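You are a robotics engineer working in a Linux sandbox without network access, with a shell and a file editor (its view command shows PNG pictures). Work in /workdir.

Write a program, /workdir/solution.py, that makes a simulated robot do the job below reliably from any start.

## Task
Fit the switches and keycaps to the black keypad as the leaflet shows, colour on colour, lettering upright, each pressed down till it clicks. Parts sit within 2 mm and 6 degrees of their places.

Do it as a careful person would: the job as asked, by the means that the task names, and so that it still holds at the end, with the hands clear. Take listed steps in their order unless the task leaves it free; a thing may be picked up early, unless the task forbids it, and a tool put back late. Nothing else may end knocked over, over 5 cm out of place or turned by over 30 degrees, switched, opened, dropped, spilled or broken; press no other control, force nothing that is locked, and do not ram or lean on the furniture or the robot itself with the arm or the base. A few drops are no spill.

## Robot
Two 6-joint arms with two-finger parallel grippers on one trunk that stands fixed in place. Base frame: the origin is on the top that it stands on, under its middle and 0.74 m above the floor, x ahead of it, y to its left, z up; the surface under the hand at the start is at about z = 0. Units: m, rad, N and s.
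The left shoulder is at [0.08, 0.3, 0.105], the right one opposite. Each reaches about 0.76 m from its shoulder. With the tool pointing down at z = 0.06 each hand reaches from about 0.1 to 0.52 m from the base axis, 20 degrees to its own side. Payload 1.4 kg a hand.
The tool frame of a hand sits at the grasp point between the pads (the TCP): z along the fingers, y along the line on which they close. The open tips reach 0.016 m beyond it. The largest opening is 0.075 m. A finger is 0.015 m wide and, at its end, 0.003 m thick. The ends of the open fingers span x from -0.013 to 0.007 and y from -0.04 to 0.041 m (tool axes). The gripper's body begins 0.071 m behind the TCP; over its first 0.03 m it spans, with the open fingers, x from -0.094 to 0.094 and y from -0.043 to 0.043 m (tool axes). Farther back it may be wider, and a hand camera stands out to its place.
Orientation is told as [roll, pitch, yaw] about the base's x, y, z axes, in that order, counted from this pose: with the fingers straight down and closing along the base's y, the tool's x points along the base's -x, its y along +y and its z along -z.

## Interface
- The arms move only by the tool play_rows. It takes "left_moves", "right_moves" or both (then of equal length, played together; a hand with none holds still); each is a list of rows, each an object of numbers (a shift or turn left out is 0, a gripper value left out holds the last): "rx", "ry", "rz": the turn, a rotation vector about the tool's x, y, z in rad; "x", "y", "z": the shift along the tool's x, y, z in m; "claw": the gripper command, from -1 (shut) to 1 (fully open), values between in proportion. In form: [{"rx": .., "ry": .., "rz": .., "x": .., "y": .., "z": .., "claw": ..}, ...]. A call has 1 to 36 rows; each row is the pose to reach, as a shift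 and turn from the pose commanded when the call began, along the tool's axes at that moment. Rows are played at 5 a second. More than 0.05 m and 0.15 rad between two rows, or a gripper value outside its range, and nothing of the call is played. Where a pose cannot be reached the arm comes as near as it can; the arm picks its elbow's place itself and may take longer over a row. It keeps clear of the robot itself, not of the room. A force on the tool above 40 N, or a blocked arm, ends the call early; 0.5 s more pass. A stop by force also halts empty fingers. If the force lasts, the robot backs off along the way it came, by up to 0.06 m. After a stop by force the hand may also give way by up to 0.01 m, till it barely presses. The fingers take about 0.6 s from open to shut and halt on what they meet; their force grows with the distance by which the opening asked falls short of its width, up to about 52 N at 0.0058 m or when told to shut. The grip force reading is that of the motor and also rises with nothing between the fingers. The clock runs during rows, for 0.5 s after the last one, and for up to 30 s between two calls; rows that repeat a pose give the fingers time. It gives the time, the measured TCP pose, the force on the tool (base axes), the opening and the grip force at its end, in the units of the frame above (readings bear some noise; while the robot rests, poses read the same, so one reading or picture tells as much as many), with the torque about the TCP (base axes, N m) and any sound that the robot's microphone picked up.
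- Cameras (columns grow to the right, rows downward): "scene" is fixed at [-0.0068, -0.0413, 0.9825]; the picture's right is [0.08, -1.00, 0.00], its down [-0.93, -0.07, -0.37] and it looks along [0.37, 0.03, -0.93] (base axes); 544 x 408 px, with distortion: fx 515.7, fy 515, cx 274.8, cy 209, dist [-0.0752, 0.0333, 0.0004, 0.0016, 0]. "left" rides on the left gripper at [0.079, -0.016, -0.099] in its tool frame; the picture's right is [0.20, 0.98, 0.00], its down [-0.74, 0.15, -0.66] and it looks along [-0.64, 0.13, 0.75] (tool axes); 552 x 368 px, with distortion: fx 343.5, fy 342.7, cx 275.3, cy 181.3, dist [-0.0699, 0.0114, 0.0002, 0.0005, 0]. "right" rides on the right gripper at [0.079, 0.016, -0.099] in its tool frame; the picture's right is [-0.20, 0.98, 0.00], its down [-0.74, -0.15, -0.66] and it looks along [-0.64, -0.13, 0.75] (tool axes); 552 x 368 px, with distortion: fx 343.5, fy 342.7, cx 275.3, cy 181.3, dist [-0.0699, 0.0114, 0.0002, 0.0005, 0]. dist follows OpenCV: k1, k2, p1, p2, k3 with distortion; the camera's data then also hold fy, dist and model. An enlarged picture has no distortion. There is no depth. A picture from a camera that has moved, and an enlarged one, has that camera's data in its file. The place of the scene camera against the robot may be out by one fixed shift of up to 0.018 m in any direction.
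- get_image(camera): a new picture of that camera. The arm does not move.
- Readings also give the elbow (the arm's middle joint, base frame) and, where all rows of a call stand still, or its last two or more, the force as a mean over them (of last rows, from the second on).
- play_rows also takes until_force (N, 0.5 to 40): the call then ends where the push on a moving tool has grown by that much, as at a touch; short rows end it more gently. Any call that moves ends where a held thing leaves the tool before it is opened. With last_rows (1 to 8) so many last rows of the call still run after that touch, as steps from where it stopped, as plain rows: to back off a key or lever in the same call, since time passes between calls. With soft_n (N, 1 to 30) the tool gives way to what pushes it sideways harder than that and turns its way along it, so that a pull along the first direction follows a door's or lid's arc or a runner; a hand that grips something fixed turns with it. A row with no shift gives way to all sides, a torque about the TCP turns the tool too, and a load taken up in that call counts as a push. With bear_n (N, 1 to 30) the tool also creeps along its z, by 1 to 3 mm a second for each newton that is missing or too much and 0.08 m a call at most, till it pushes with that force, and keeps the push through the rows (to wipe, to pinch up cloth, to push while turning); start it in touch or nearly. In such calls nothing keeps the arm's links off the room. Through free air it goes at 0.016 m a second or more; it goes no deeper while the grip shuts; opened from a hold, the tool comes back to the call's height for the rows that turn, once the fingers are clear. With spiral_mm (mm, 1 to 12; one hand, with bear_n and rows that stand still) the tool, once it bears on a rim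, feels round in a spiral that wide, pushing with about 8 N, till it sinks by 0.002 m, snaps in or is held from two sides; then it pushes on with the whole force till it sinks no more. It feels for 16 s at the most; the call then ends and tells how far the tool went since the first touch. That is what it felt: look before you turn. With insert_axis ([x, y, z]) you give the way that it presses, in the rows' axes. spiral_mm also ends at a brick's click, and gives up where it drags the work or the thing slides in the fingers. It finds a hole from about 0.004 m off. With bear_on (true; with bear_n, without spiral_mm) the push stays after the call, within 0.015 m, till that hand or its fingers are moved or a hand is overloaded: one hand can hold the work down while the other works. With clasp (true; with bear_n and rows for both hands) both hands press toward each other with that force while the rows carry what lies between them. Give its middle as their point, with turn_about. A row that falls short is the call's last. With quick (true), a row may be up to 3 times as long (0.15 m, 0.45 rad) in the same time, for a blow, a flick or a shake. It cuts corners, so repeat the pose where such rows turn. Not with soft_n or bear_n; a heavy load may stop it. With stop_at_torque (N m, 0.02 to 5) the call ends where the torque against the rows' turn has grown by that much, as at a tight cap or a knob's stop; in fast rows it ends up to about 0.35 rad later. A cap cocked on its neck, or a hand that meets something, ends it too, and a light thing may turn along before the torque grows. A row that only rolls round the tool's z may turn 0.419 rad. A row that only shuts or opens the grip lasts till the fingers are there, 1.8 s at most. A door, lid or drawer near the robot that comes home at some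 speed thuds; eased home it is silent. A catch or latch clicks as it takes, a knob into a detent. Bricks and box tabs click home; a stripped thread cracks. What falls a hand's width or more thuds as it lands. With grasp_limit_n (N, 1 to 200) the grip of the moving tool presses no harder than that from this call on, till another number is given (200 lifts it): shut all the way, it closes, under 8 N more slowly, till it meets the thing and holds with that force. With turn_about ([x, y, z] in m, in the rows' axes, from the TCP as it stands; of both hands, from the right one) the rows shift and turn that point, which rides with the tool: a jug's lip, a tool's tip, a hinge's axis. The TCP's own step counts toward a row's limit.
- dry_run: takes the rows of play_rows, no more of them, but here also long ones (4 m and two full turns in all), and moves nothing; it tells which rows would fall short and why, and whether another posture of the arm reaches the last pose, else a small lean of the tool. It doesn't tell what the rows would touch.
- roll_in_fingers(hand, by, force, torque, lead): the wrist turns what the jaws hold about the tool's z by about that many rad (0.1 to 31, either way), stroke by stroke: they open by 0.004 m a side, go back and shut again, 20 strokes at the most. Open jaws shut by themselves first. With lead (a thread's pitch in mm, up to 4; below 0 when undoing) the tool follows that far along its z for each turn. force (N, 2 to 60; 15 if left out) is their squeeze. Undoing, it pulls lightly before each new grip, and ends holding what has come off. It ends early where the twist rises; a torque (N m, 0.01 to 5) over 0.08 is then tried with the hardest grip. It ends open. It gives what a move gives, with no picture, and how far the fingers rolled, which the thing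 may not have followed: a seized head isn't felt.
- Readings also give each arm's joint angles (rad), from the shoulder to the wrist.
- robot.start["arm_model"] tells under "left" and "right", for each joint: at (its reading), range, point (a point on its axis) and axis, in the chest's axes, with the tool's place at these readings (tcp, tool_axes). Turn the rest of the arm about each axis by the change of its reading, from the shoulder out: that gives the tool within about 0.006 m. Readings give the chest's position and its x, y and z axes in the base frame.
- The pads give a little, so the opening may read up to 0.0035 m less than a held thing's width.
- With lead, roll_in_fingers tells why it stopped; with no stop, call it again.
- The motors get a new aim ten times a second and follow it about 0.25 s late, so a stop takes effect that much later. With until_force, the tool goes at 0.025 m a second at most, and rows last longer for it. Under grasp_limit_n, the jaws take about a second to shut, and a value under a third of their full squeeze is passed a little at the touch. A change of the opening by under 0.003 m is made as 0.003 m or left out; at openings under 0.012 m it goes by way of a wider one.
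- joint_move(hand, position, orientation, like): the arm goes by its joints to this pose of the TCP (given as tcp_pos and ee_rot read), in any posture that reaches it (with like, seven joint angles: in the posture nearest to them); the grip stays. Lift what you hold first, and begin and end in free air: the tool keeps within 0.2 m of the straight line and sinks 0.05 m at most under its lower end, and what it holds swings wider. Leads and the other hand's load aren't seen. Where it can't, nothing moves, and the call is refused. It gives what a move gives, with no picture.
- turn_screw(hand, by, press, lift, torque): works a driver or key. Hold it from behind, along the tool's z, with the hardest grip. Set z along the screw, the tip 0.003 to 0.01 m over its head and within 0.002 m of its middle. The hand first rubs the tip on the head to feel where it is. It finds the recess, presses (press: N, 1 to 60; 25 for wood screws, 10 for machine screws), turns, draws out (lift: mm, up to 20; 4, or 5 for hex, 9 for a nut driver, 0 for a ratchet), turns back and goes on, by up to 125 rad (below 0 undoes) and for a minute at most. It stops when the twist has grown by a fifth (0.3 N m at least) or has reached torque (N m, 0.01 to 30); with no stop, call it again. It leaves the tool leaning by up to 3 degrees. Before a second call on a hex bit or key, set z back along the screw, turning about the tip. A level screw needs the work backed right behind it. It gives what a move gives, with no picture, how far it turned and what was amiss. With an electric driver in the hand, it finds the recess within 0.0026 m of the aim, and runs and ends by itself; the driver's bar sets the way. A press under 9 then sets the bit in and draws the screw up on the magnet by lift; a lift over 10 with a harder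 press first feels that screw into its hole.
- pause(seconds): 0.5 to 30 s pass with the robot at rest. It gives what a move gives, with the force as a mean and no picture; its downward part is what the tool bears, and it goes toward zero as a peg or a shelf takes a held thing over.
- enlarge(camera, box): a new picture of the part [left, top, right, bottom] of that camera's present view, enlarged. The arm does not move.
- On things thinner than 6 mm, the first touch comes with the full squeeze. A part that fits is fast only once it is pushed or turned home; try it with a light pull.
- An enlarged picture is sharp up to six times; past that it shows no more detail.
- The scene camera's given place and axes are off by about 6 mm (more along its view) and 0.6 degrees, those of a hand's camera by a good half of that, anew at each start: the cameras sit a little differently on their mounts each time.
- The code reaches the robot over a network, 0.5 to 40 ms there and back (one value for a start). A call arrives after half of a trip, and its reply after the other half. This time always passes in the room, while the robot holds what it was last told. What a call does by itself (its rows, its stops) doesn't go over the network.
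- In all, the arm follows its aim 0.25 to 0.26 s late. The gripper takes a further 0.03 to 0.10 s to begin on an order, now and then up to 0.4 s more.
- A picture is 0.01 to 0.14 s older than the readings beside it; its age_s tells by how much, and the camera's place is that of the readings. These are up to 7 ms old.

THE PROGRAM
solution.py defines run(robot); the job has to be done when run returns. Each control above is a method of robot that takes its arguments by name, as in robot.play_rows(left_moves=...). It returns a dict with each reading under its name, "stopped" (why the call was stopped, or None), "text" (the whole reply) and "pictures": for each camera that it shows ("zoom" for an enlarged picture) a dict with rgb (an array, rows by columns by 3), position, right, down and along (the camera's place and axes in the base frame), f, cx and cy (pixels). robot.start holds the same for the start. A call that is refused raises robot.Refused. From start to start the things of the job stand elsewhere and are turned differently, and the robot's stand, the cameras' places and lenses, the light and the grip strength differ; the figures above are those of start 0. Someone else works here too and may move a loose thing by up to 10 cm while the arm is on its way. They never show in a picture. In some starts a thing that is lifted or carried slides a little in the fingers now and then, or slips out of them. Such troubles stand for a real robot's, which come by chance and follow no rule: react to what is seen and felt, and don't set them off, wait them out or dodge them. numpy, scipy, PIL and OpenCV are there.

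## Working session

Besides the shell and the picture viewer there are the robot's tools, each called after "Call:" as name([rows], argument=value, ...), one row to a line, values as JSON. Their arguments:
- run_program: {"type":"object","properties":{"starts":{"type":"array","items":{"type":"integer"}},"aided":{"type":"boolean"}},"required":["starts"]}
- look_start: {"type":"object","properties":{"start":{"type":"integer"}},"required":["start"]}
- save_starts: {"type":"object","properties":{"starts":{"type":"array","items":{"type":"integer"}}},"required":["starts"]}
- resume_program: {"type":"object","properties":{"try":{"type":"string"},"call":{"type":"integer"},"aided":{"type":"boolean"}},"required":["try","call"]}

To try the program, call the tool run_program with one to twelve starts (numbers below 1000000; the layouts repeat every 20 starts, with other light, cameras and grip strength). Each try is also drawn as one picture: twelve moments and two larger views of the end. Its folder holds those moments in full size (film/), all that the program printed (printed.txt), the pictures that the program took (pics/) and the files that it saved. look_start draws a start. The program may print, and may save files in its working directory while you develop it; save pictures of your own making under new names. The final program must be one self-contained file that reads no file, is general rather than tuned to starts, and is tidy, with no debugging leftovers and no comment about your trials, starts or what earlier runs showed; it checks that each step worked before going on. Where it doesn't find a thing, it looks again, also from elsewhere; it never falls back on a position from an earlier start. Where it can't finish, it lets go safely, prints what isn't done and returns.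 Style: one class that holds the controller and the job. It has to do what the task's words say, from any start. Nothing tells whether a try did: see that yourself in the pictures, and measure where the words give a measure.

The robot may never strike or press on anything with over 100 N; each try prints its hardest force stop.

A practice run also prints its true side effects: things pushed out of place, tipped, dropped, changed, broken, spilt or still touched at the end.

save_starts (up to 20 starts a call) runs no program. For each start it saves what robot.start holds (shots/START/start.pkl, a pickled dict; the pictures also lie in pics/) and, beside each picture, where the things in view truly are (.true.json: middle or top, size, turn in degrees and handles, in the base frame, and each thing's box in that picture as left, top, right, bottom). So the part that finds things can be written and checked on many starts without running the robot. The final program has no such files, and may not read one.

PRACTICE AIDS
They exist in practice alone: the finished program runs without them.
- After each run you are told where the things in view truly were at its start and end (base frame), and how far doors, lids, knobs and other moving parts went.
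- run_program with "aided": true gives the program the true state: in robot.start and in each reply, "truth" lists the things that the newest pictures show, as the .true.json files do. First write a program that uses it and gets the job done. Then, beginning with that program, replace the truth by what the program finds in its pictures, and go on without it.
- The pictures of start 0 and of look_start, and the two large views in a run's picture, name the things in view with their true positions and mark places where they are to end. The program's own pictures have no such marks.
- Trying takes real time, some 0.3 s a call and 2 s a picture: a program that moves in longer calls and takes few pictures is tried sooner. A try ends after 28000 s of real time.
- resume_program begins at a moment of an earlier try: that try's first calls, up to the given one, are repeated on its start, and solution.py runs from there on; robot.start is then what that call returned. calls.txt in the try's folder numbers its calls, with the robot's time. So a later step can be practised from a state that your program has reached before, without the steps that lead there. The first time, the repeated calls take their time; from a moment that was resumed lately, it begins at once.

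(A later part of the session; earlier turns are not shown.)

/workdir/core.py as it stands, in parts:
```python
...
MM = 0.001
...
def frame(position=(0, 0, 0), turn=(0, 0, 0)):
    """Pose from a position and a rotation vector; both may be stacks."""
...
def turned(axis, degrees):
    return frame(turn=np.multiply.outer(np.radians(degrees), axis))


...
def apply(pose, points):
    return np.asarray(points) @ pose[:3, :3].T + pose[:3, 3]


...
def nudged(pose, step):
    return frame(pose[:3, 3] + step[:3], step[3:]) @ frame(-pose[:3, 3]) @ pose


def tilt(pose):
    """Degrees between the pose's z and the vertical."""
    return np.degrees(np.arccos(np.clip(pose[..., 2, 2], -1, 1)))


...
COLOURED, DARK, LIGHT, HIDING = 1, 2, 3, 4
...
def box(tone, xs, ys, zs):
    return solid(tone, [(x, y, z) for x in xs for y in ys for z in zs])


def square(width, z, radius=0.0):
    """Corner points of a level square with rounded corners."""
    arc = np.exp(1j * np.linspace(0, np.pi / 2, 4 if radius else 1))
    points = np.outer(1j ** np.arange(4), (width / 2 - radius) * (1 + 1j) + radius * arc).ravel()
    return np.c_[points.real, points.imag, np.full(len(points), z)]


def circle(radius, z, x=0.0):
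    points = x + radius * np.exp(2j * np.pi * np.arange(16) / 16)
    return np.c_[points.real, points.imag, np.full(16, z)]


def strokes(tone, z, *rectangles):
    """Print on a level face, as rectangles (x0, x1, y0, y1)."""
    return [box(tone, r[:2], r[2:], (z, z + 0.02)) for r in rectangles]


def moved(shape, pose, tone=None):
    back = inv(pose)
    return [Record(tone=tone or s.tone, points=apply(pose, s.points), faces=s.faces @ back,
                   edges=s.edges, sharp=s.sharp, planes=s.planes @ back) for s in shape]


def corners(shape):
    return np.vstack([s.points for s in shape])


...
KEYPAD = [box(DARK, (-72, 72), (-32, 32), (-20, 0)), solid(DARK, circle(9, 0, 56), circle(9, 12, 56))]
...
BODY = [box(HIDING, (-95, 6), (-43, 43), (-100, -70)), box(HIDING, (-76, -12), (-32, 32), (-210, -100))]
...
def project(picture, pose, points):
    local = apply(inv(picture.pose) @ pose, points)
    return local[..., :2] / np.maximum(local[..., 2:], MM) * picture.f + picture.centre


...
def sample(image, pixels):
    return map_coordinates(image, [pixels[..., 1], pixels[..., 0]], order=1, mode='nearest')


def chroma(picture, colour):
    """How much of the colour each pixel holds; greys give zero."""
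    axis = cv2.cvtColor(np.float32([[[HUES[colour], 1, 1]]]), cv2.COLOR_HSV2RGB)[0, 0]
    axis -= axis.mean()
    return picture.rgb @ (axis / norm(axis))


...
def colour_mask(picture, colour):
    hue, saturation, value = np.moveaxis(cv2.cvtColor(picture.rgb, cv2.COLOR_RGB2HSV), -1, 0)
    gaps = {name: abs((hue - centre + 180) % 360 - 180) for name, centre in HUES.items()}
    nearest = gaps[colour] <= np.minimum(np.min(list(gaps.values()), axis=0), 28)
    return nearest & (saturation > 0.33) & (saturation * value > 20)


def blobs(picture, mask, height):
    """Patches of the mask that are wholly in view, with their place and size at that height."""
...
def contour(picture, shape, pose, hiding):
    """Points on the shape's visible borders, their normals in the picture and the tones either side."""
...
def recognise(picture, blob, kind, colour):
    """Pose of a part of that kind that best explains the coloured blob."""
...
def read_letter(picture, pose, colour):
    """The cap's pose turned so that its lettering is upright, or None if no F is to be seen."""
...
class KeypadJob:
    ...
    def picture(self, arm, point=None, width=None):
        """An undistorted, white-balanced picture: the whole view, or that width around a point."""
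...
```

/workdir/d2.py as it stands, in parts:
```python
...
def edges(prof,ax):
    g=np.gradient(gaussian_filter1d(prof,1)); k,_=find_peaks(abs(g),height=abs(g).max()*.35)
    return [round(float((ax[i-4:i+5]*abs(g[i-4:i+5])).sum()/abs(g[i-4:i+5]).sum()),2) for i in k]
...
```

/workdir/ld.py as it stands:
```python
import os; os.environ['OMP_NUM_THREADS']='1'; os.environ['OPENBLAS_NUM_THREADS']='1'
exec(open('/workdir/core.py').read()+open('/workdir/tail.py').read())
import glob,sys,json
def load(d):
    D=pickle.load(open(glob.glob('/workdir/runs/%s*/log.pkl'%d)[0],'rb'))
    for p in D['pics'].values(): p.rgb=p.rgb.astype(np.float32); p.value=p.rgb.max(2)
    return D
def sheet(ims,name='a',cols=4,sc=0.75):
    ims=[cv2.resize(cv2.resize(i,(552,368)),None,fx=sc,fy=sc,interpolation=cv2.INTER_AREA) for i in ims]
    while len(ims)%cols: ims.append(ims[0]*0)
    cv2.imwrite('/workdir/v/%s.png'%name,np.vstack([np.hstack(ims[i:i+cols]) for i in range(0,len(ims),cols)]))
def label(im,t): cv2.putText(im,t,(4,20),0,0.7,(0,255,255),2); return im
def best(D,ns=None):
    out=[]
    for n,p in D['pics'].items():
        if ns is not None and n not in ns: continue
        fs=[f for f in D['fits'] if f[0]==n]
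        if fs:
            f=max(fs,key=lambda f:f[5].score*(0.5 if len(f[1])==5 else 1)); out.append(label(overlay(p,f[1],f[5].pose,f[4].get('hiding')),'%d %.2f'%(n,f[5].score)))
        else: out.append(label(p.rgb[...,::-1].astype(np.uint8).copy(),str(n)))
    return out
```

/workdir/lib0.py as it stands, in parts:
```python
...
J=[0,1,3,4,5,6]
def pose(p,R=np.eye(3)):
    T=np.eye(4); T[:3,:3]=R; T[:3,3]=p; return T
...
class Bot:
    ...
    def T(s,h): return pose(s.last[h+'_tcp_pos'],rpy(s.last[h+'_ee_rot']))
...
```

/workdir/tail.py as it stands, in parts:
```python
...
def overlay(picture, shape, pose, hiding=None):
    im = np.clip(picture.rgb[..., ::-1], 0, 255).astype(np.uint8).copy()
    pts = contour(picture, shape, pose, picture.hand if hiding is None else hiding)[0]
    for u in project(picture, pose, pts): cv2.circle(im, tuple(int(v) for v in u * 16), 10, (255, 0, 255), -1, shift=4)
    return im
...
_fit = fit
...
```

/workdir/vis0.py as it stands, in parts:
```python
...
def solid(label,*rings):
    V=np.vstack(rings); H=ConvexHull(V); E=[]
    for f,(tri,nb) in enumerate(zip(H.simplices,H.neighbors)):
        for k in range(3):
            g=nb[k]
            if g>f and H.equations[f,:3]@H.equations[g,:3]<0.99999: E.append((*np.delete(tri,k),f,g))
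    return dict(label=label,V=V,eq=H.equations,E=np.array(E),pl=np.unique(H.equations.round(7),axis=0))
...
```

View /workdir/v/a.png

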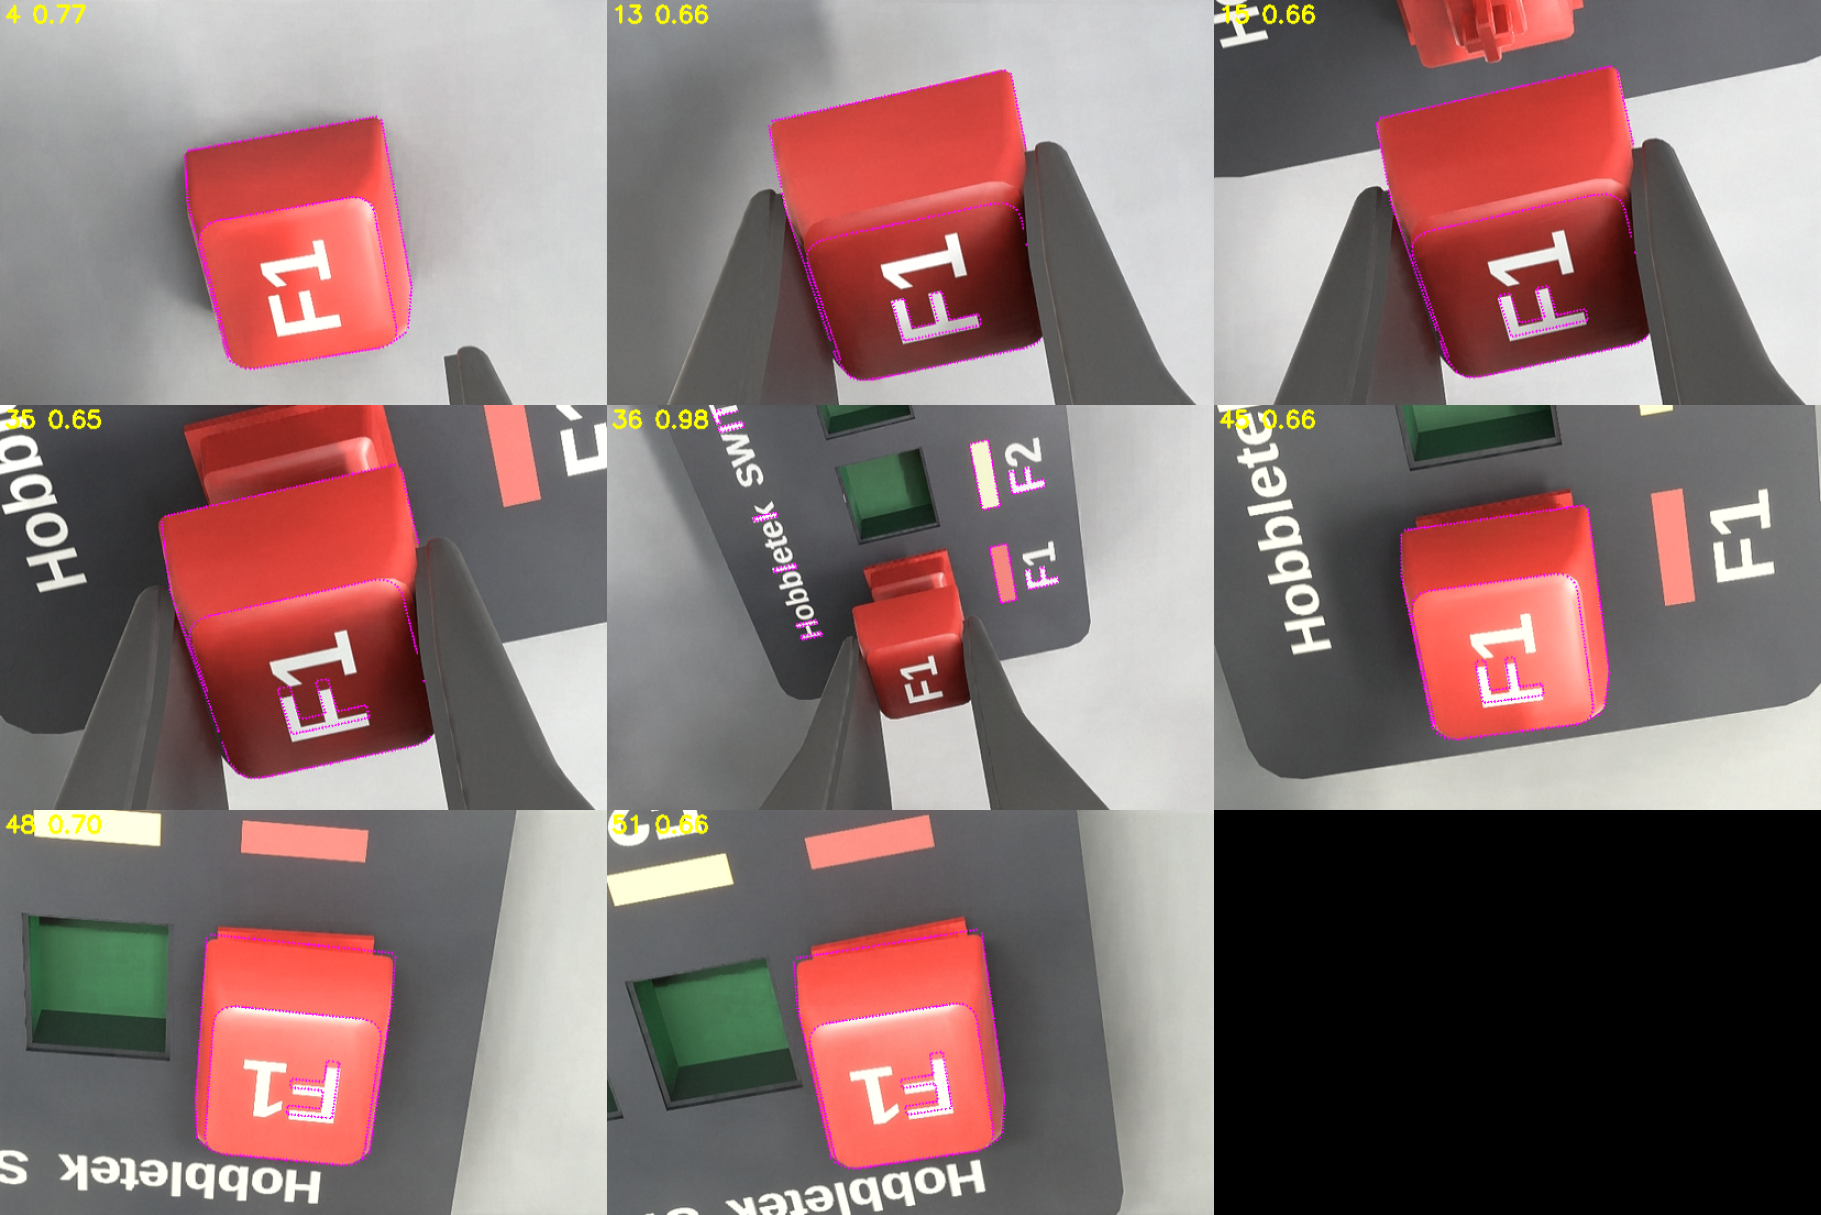

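```bash
cd /workdir && export OMP_NUM_THREADS=1 OPENBLAS_NUM_THREADS=1 && cat > bun.py <<'E'
exec(open('ld.py').read())
def up(p):
    p.hand=[Record(**{**vars(s),'sharp':np.zeros(len(s.edges),bool)}) for s in p.hand]; return p
def observe(picture,shape,pose,colour,radius):
    points,normals,inner,outer=contour(picture,shape,pose,picture.hand)
    tinted,crease=(inner==COLOURED)!=(outer==COLOURED),inner==outer; sign=np.where((inner==COLOURED)|(inner==LIGHT),1,-1)
    pixels=project(picture,pose,points); C=chroma(picture,colour)
    br=lambda at:sign*np.where(tinted,sample(C,at),sample(picture.value,at))
    steps=np.arange(-radius-3,radius+3.1,.5); line=pixels+np.multiply.outer(steps,normals)
    slope=-2*gaussian_filter1d(sum(br(line+k*normals[:,::-1]*(1,-1)) for k in(-1,0,1))/3,1.6,axis=0,order=1); slope=np.where(crease,abs(slope),slope)
    peak=(slope*np.exp(-.5*(steps[:,None]/(radius+.5))**2))[5:-5].argmax(0)+5
    a,b,c=(slope[peak+k,np.arange(len(peak))] for k in(-1,0,1)); fine=np.clip((a-c)/np.minimum(a-2*b+c,-1e-6),-2,2)/4
    ok=b>2; return points[ok],normals[ok],(pixels+(steps[peak]+fine)[:,None]*normals)[ok]
def bind(shape,points):
    V=corners(shape); o=np.cumsum([0]+[len(s.points) for s in shape]); E=np.vstack([s.edges[:,:2]+k for s,k in zip(shape,o)])
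    a,d=V[E[:,0]],V[E[:,1]]-V[E[:,0]]; t=(((points[:,None]-a)*d).sum(2)/(d*d).sum(1)).clip(0,1)
    k=norm(points[:,None]-a-t[...,None]*d,axis=2).argmin(1); return E[k,0],E[k,1],t[np.arange(len(k)),k][:,None]
def bundle(views,make,d,radii=(8,8,5,5,3,3,2,2,2)):
    keys=list(d)
    for R in radii:
        H=np.eye(len(keys))*3.; g=np.zeros(len(keys)); cache={}; back=[]
        for v in views:
            if v.colour not in cache: cache[v.colour]=(make(d,v.colour),[corners(make({**d,k:d[k]+1e-3},v.colour)) for k in keys])
            M,Vs=cache[v.colour]; P,n,m=observe(v.p,M,v.T,v.colour,R); i,j,t=bind(M,P)
            f=lambda X,T=v.T:((project(v.p,T,X)-m)*n).sum(1); r=f(P)
            D=np.array([(f(V[i]*(1-t)+V[j]*t)-r)/1e-3 for V in Vs]).T; J=np.array([(f(P,nudged(v.T,e*1e-6))-r)/1e-6 for e in np.eye(6)]).T
            w=1/(1+(r/max(.6,R/3))**2); A=J.T*w@J+np.diag(np.repeat([100.,10],3)**2); B=J.T*w@D; b=J.T*w@r
            H+=D.T*w@D-B.T@np.linalg.solve(A,B); g+=D.T*w@r-B.T@np.linalg.solve(A,b); back.append((A,B,b)); v.q=np.mean(abs(r)<1.2)
        dd=-np.linalg.solve(H,g); d={k:d[k]+x for k,x in zip(keys,dd)}
        for v,(A,B,b) in zip(views,back): v.T=nudged(v.T,-np.linalg.solve(A,b+B@dd))
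    print({k:round(float(x),2) for k,x in d.items()}); print(np.array([v.q for v in views])); return d
def gather(runs,test):
    out=[]
    for run in runs:
        D=load(run)
        for n,p in D['pics'].items():
            fs=[f for f in D['fits'] if f[0]==n and f[3]]
            if fs:
                f=max(fs,key=lambda f:f[5].score+0.3*(len(f[1])==4))
                if test(run,n,f): out.append(Record(p=up(p),T=f[5].pose,colour=f[3],name=run+' %d'%n))
    return out
def show(views,make,d,cols=4,sc=1.3):
    ims=[]
    for v in views:
        im=overlay(v.p,make(d,v.colour),v.T); u=project(v.p,v.T,3*MM*Z).astype(int); x=np.clip(u[0]-170,0,552-340); y=np.clip(u[1]-170,0,368-340)
        ims.append(label(cv2.resize(im[y:y+340,x:x+340],None,fx=sc,fy=sc),v.name))
    while len(ims)%cols: ims.append(ims[0]*0)
    cv2.imwrite('v/a.png',np.vstack([np.hstack(ims[i:i+cols]) for i in range(0,len(ims),cols)]))
E
cat > b1.py <<'E'
exec(open('bun.py').read())
views=gather(['018','022'],lambda run,n,f:len(f[1])==4 and n not in((45,48,51,26,32) if run=='022' else ()))
V0={}; exec(open('vis0.py').read(),V0)
Zs=[[p for p in V0['loadpics'](d) if p['kind']=='zoom' and p['f']>1500] for d in('runs/009_start0','runs/009_start2')]
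for q in Zs[0][:3]+Zs[1][:4]:
    rgb=np.float32(q['rgb']); grey=rgb.mean(2); plain=(np.ptp(rgb,axis=2)<.25*rgb.max(2))&(grey>30)&(grey<240); rgb/=np.median(rgb[plain]/grey[plain,None],axis=0)
    p=Record(rgb=rgb,value=rgb.max(2),f=q['f'],centre=np.array([q['cx'],q['cy']]),pose=q['T'],hand=moved(BODY,frame((0,0,5))),n=0)
    b=max(blobs(p,colour_mask(p,'yellow'),0.012),key=lambda b:b.area); r=recognise(p,b,'cap','yellow'); views.append(Record(p=p,T=read_letter(p,r.pose,'yellow'),colour='yellow',name='009'))
views=[v for v in views if v.T is not None]
def make(d,c):
    x=d.get(c,0); z=d['z']
    return [solid(COLOURED,square(17.87,0,d['r0']),square(d['wm'],d['zm'],d['rm']),square(d['wt'],z,d['r1']))]+strokes(DARK,z,(d['x0']+x,d['x1']+x,d['y0'],d['y1']),(d['x1']+x,d['x2']+x,d['y2'],d['y1']),(d['x1']+x,d['x3']+x,d['y3'],d['y4']))
d=dict(r0=.3,wm=16.71,zm=8.64,rm=.3,wt=15.09,z=11.97,r1=1.7,x0=-4.1,x1=-2.94,x2=.17,x3=.11,y0=-3.11,y1=2.66,y2=1.77,y3=-.98,y4=-.11,red=0,green=0,blue=0,orange=0)
for _ in range(2): d=bundle(views,make,d)
print([round(float(tilt(v.T)),1) for v in views])
show(views[3:15],make,d)
E
python3 b1.py
```

```text
{'r0': 0.81, 'wm': 16.25, 'zm': 8.14, 'rm': -0.04, 'wt': 15.35, 'z': 11.31, 'r1': 2.01, 'x0': -4.26, 'x1': -2.92, 'x2': -0.07, 'x3': -0.12, 'y0': -2.84, 'y1': 2.85, 'y2': 1.91, 'y3': -0.78, 'y4': 0.17, 'red': -0.43, 'green': 1.05, 'blue': 0.77, 'orange': -1.06}
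[0.83 0.86 0.93 0.93 0.94 0.97 0.75 0.79 0.78 0.84 0.88 0.94 0.82 0.86 0.9  0.97]
{'r0': 0.81, 'wm': 16.22, 'zm': 8.14, 'rm': -0.07, 'wt': 15.36, 'z': 11.31, 'r1': 2.01, 'x0': -4.29, 'x1': -2.96, 'x2': -0.1, 'x3': -0.17, 'y0': -2.84, 'y1': 2.85, 'y2': 1.91, 'y3': -0.79, 'y4': 0.16, 'red': -0.43, 'green': 1.08, 'blue': 0.8, 'orange': -1.04}
[0.83 0.86 0.93 0.93 0.94 0.97 0.73 0.78 0.78 0.83 0.89 0.94 0.8  0.87 0.9  0.97]
[0.3, 0.3, 0.2, 0.2, 0.4, 0.1, 6.7, 1.5, 3.0, 3.5, 2.3, 3.3, 2.1, 2.0, 3.5, 1.5]
```

View /workdir/v/a.png

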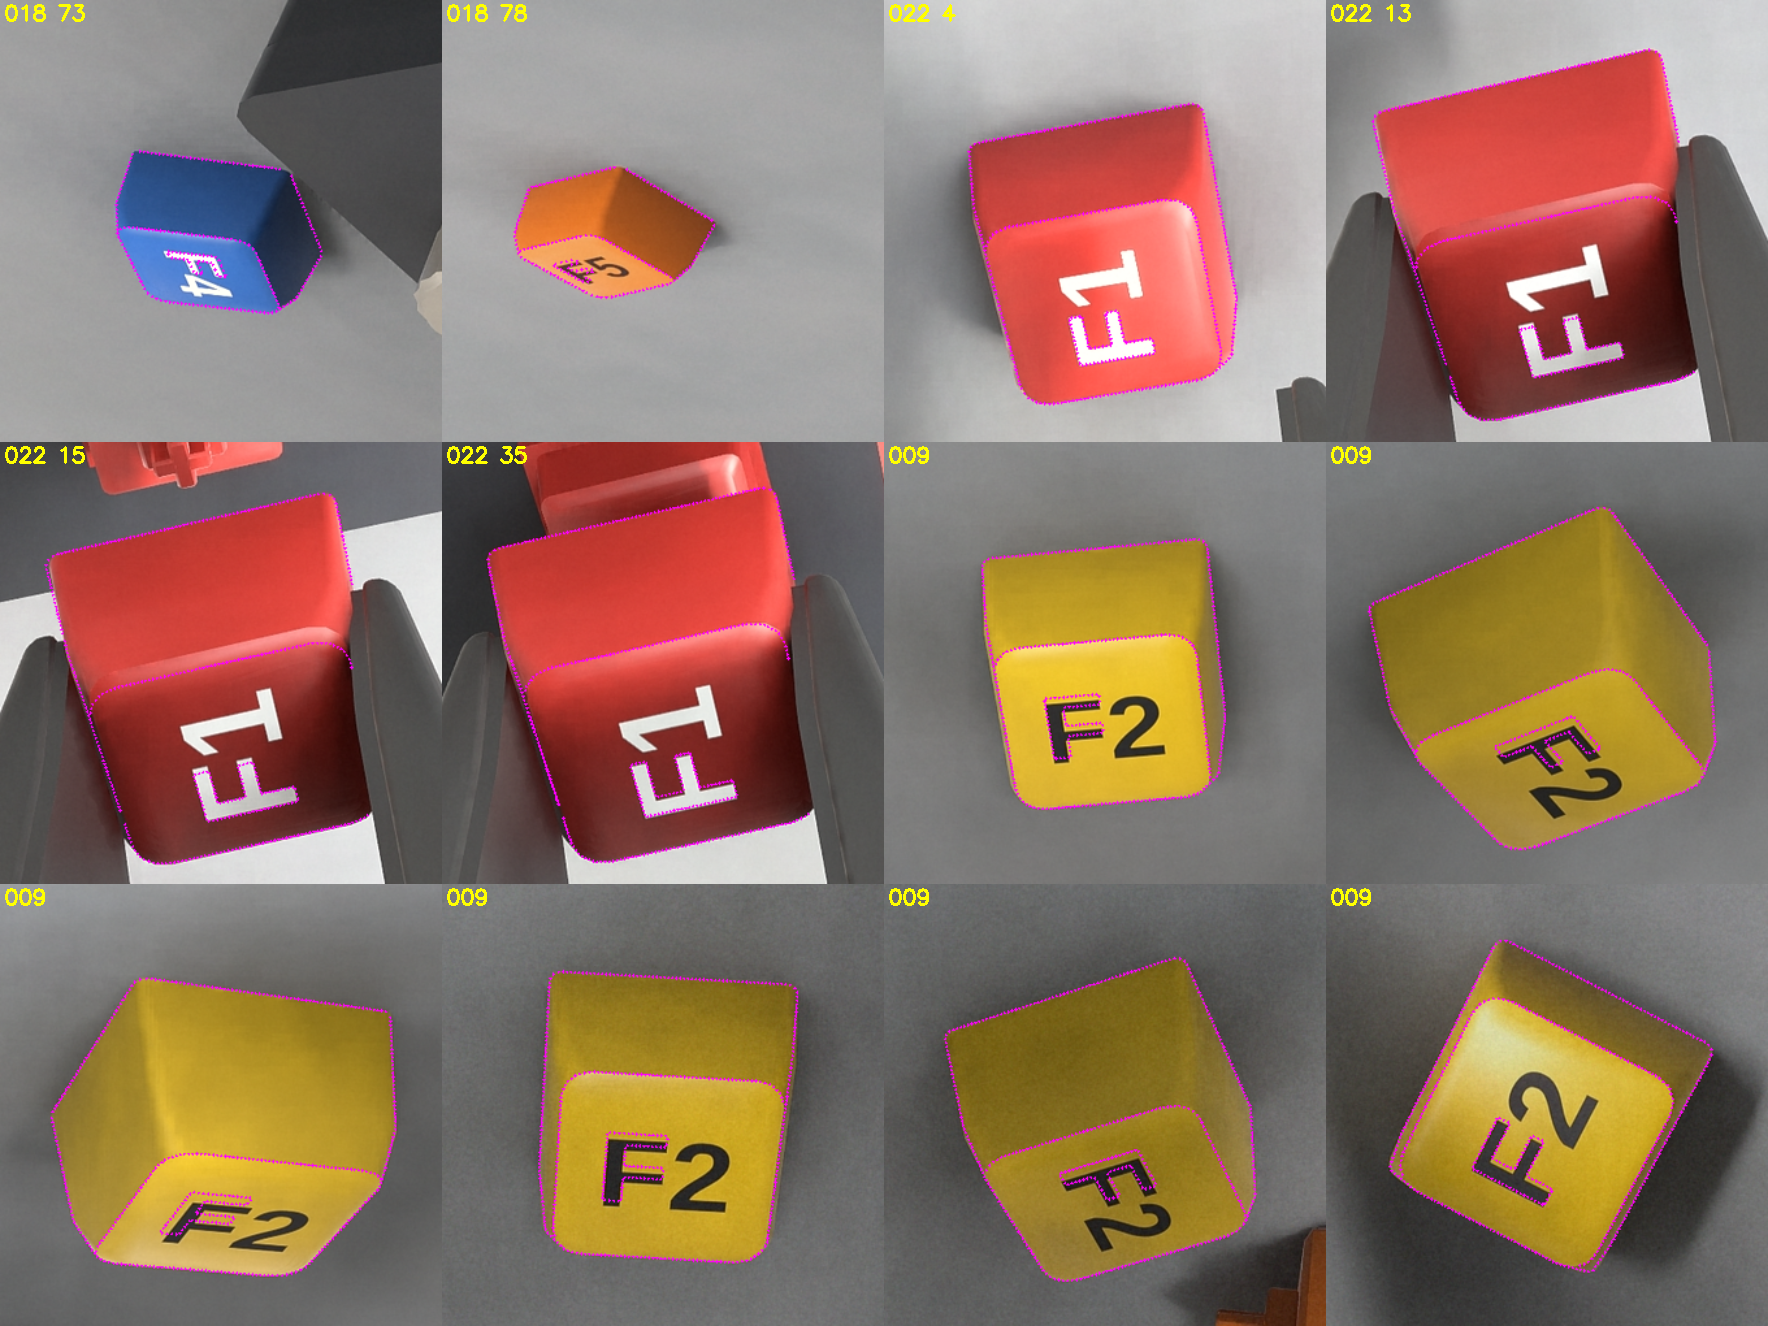

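```bash
cd /workdir && export OMP_NUM_THREADS=1 OPENBLAS_NUM_THREADS=1 && python3 - <<'E'
s=open('b1.py').read()
s=s.replace("strokes(DARK,z,","strokes(DARK,d['zl'],")
s=s[:s.index("d=dict(r0")]+"""d=dict(r0=.8,wm=16.3,zm=8.2,rm=.3,wt=15.36,z=11.31,zl=11.9,r1=2,x0=-4.1,x1=-2.94,x2=.17,x3=.11,y0=-2.9,y1=2.85,y2=1.9,y3=-.8,y4=.15)
for _ in range(2): d=bundle(views,make,d)
print([round(float(tilt(v.T)),1) for v in views]); print([round(v.T[2,3]*1e3,1) for v in views[:6]])
show(views[3:15],make,d,sc=1)
"""
open('b1.py','w').write(s)
E
python3 b1.py
cat > b2.py <<'E'
exec(open('bun.py').read())
views=gather(['018','020','021'],lambda run,n,f:len(f[1])==7 and f[5].score>0.6 and not(run=='021' and n>20) and not (run=='020' and n==24))
def make(d,c):
    return [solid(DARK,circle(1.19,-8.35),circle(1.82,-7.5),circle(1.82,d['bz'])),solid(DARK,square(d['bw'],d['bz']),square(d['lw'],d['lz']),square(d['lw'],0)),
      solid(COLOURED,square(15.6,0),square(15.6,d['fz'])),solid(COLOURED,square(d['t0'],d['fz'],d['tr']),square(d['t1'],d['tz'],d['tr'])),
      solid(COLOURED,square(d['sw'],d['tz']),square(d['sw'],d['sz'])),box(COLOURED,(-d['cw'],d['cw']),(-d['ct'],d['ct']),(d['sz'],d['cz'])),box(COLOURED,(-d['ct'],d['ct']),(-d['cw'],d['cw']),(d['sz'],d['cz']))]
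d=dict(bz=-5.48,bw=12.19,lw=13.6,lz=-4.25,fz=1.03,t0=13.96,t1=13.33,tr=.82,tz=6.32,sw=5.7,sz=9.3,cw=2,ct=.5,cz=13.22)
for _ in range(2): d=bundle(views,make,d,(4,3,3,2,2,2))
print([round(float(tilt(v.T)),1) for v in views]); print([v.name for v in views])
show(views[-8:],make,d,sc=1.3); os.rename('v/a.png','v/b.png')
E
cp v/a.png v/c.png; python3 b2.py
```

```text
{'r0': 0.82, 'wm': 16.16, 'zm': 8.11, 'rm': -0.11, 'wt': 15.35, 'z': 11.28, 'zl': 11.97, 'r1': 1.99, 'x0': -4.24, 'x1': -3.08, 'x2': -0.1, 'x3': -0.19, 'y0': -2.83, 'y1': 2.82, 'y2': 1.91, 'y3': -0.77, 'y4': 0.14}
[1.   1.   1.   1.   1.   0.97 0.73 0.91 0.94 0.97 1.   1.   0.9  0.98 0.99 1.  ]
{'r0': 0.84, 'wm': 16.26, 'zm': 8.09, 'rm': -0.07, 'wt': 15.34, 'z': 11.26, 'zl': 11.97, 'r1': 2.0, 'x0': -4.26, 'x1': -3.08, 'x2': -0.1, 'x3': -0.19, 'y0': -2.83, 'y1': 2.82, 'y2': 1.91, 'y3': -0.77, 'y4': 0.15}
[1.   1.   1.   1.   1.   0.97 0.93 0.95 0.95 0.96 0.99 1.   0.96 0.98 0.98 1.  ]
[0.3, 0.3, 0.2, 0.1, 0.4, 0.0, 4.3, 6.2, 3.5, 3.4, 2.3, 3.2, 2.1, 2.1, 3.5, 1.5]
[np.float64(11.3), np.float64(10.6), np.float64(10.4), np.float64(10.9), np.float64(11.6), np.float64(10.3)]
{'bz': -5.46, 'bw': 11.97, 'lw': 13.6, 'lz': -4.24, 'fz': 1.09, 't0': 14.03, 't1': 13.43, 'tr': 0.82, 'tz': 6.28, 'sw': 5.8, 'sz': 9.35, 'cw': 1.97, 'ct': 0.54, 'cz': 13.38}
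[0.8  0.91 0.89 0.88 0.9  0.87 0.77 0.81 0.8  0.8  0.77 0.79 0.78]
{'bz': -5.46, 'bw': 11.99, 'lw': 13.59, 'lz': -4.24, 'fz': 1.09, 't0': 14.03, 't1': 13.44, 'tr': 0.83, 'tz': 6.28, 'sw': 5.82, 'sz': 9.34, 'cw': 1.95, 'ct': 0.55, 'cz': 13.45}
[0.8  0.9  0.87 0.88 0.9  0.86 0.82 0.82 0.81 0.81 0.79 0.83 0.81]
[101.9, 102.4, 102.2, 102.2, 102.7, 102.6, 102.7, 29.8, 30.0, 30.4, 30.4, 0.9, 0.6]
['018 54', '018 62', '018 63', '018 64', '018 74', '020 4', '020 12', '020 15', '020 22', '021 4', '021 11', '021 13', '021 17']
```

View /workdir/v/c.png

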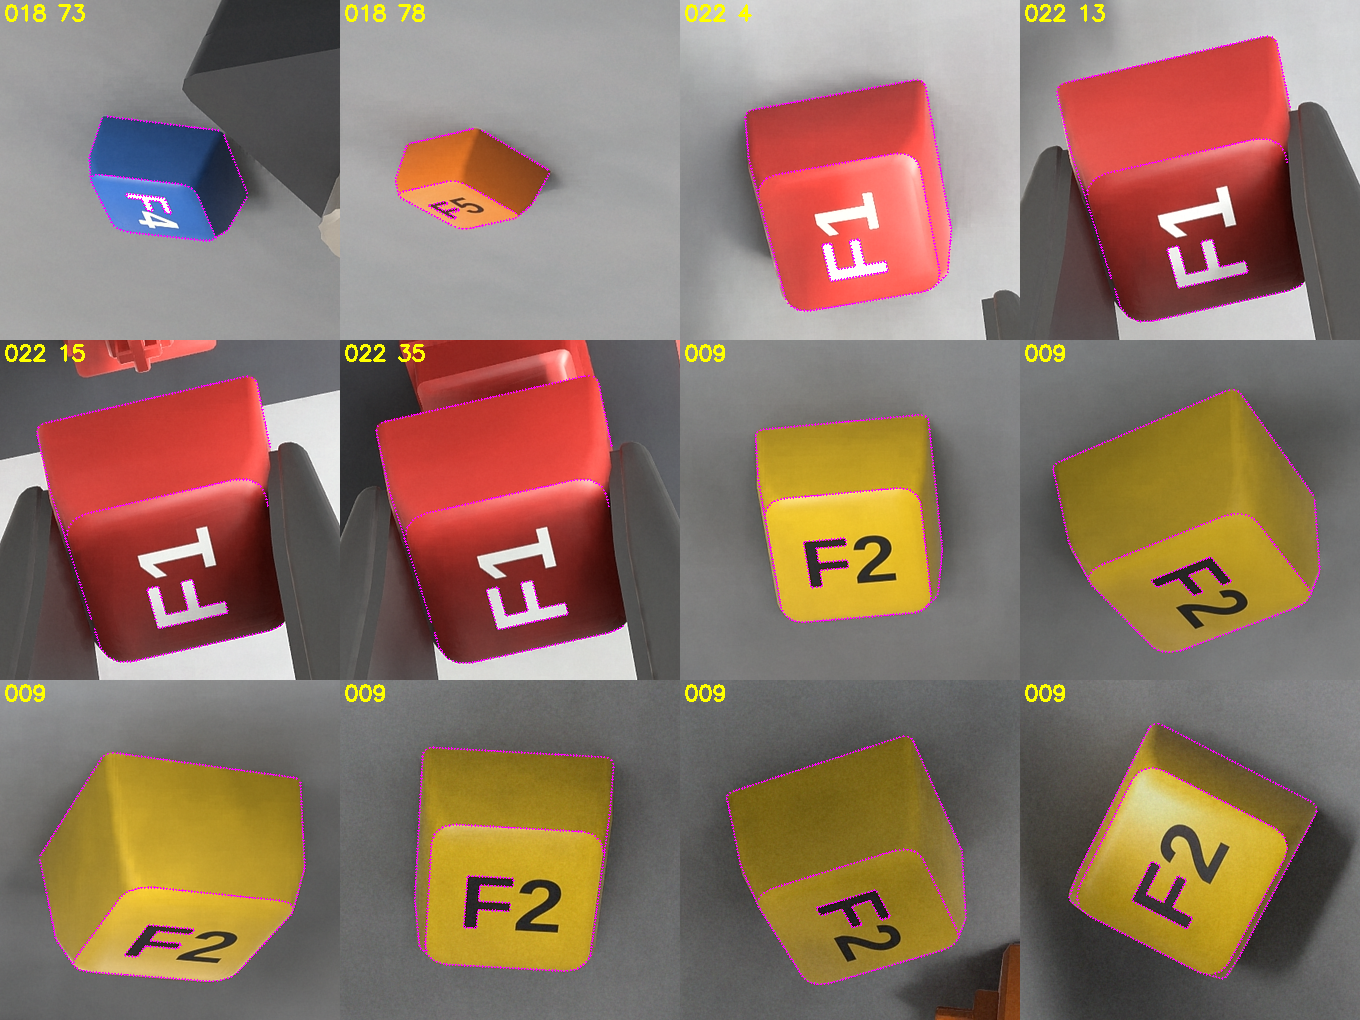

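View /workdir/v/b.png

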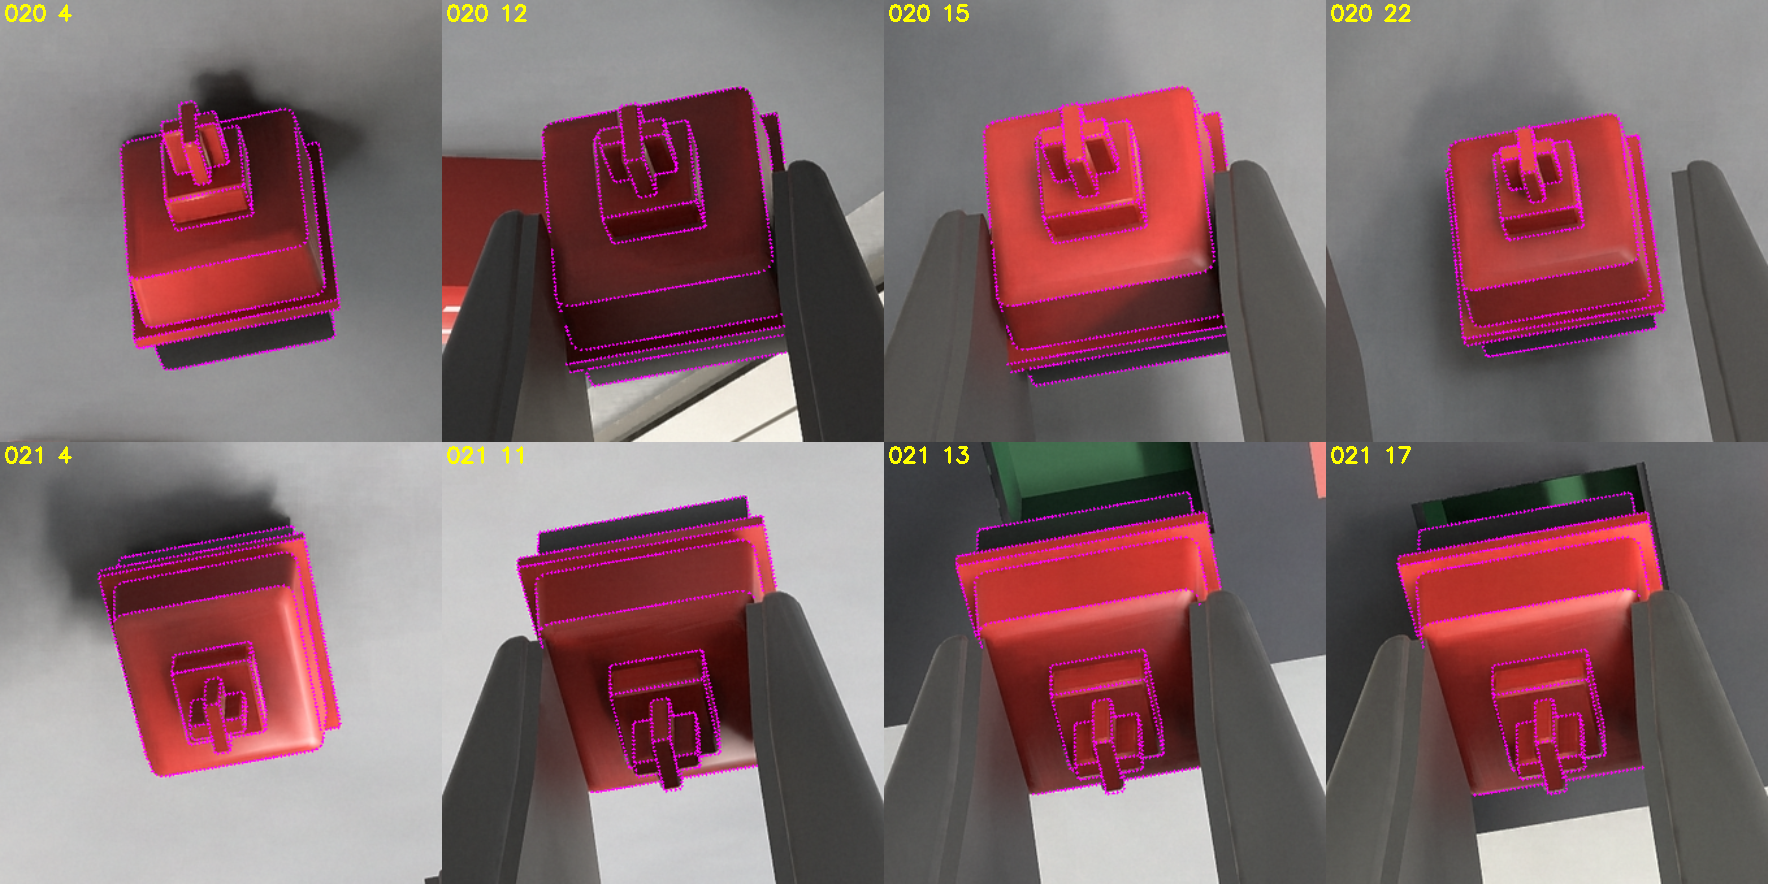

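```bash
cd /workdir && export OMP_NUM_THREADS=1 OPENBLAS_NUM_THREADS=1 && cat > b3.py <<'E'
exec(open('bun.py').read())
k=float(sys.argv[1])
C=[solid(COLOURED,square(17.87*k,0,.83*k),square(16.3*k,8.09*k),square(15.34*k,11.26*k,2*k))]+strokes(DARK,11.97*k,*np.array([(-4.26,-3.08,-2.83,2.82),(-3.08,-.1,1.91,2.82),(-3.08,-.19,-.77,.15)])*k)
W=[solid(DARK,circle(1.19,-8.35),circle(1.82,-7.5),circle(1.82,-5.46)),solid(DARK,square(12,-5.46),square(13.6,-4.24),square(13.6,0)),
      solid(COLOURED,square(15.6,0),square(15.6,1.09)),solid(COLOURED,square(14.03,1.09,.83),square(13.44,6.28,.83)),
      solid(COLOURED,square(5.82,6.28),square(5.82,9.34)),box(COLOURED,(-1.95,1.95),(-.55,.55),(9.34,13.4)),box(COLOURED,(-.55,.55),(-1.95,1.95),(9.34,13.4))]
D=load('015_start5')
for shape,colour,T0 in((C,'red',frame(np.array((-34,85.4,-20.2))*MM)@turned(Z,41)),(C,'green',frame(np.array((13,64,-20.2))*MM)@turned(Z,203)),(W,'red',frame(np.array((-102,16,-12.5))*MM)@turned(Z,-76)@turned(Y,102)),(W,'orange',frame(np.array((-109,-25,-12.5))*MM)@turned(Z,-82)@turned(Y,102))):
    obs=[]
    for n,p in D['pics'].items():
        fs=[f for f in D['fits'] if f[0]==n and len(f[1])>10]
        if not fs: continue
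        r=max(fs,key=lambda f:f[5].score)[5]
        if r.score<0.85: continue
        T=r.pose@T0; u=project(up(p),T,np.zeros(3))
        if not((u>40)&(u<(512,328))).all(): continue
        f=_fit(p,shape,T,colour,search=0.002,hiding=p.hand+moved(KEYPAD,r.pose),firmness=100)
        if f.score>0.7:
            eye=apply(inv(r.pose),p.pose[:3,3]); c=apply(inv(r.pose)@f.pose,(6 if shape is C else 2)*MM*Z); obs.append((eye,c))
    A=0;b=0
    for e,c in obs:
        v=(c-e)/norm(c-e); P=np.eye(3)-np.outer(v,v); A=A+P; b=b+P@e
    x=np.linalg.solve(A,b); r=np.array([norm(c-e)/norm(x-e) for e,c in obs]); print(colour,len(obs),x*1e3,r.mean(),r.std())
for run,ns in(('018',(70,71,72,73,78)),('022',(4,)),('018',(54,62,63,64,74)),('020',(4,22)),('021',(4,))):
    D=load(run)
    for n in ns:
        f=max([f for f in D['fits'] if f[0]==n and f[3]],key=lambda f:f[5].score+.3*(len(f[1])==4)); sh=W if len(f[1])==7 else C; p=up(D['pics'][n])
        r=_fit(p,sh,_fit(p,sh,f[5].pose,f[3]).pose,f[3]); print(run,n,len(sh),'gap %.1f dist %.0f score %.2f'%((apply(r.pose,corners(sh))[:,2].min()-D['state']['board'])*1e3,norm(r.pose[:3,3]-p.pose[:3,3])*1e3,r.score))
E
python3 b3.py 1.02
```

```text
red 16 [-33.88  85.43 -14.12] 1.0030404784950184 0.0033092329605418
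green 36 [ 13.14  64.24 -14.13] 1.002829728648746 0.002913483984204262
red 4 [-102.34   16.3   -12.8 ] 1.0006151913918373 0.0037003169036064084
orange 3 [-108.6   -24.79  -12.95] 0.9994971801356606 0.002014048579109254
018 70 4 gap 0.4 dist 442 score 1.00
018 71 4 gap -0.2 dist 534 score 0.99
018 72 4 gap -0.4 dist 459 score 1.00
018 73 4 gap 0.1 dist 401 score 1.00
018 78 4 gap 0.7 dist 496 score 1.00
022 4 4 gap 1.0 dist 174 score 0.90
018 54 7 gap 1.5 dist 365 score 0.62
018 62 7 gap 0.6 dist 436 score 0.89
018 63 7 gap 1.0 dist 360 score 0.86
018 64 7 gap 0.8 dist 401 score 0.88
018 74 7 gap 0.3 dist 460 score 0.90
020 4 7 gap 0.4 dist 152 score 0.86
020 22 7 gap 1.7 dist 167 score 0.80
021 4 7 gap 0.3 dist 157 score 0.77
```

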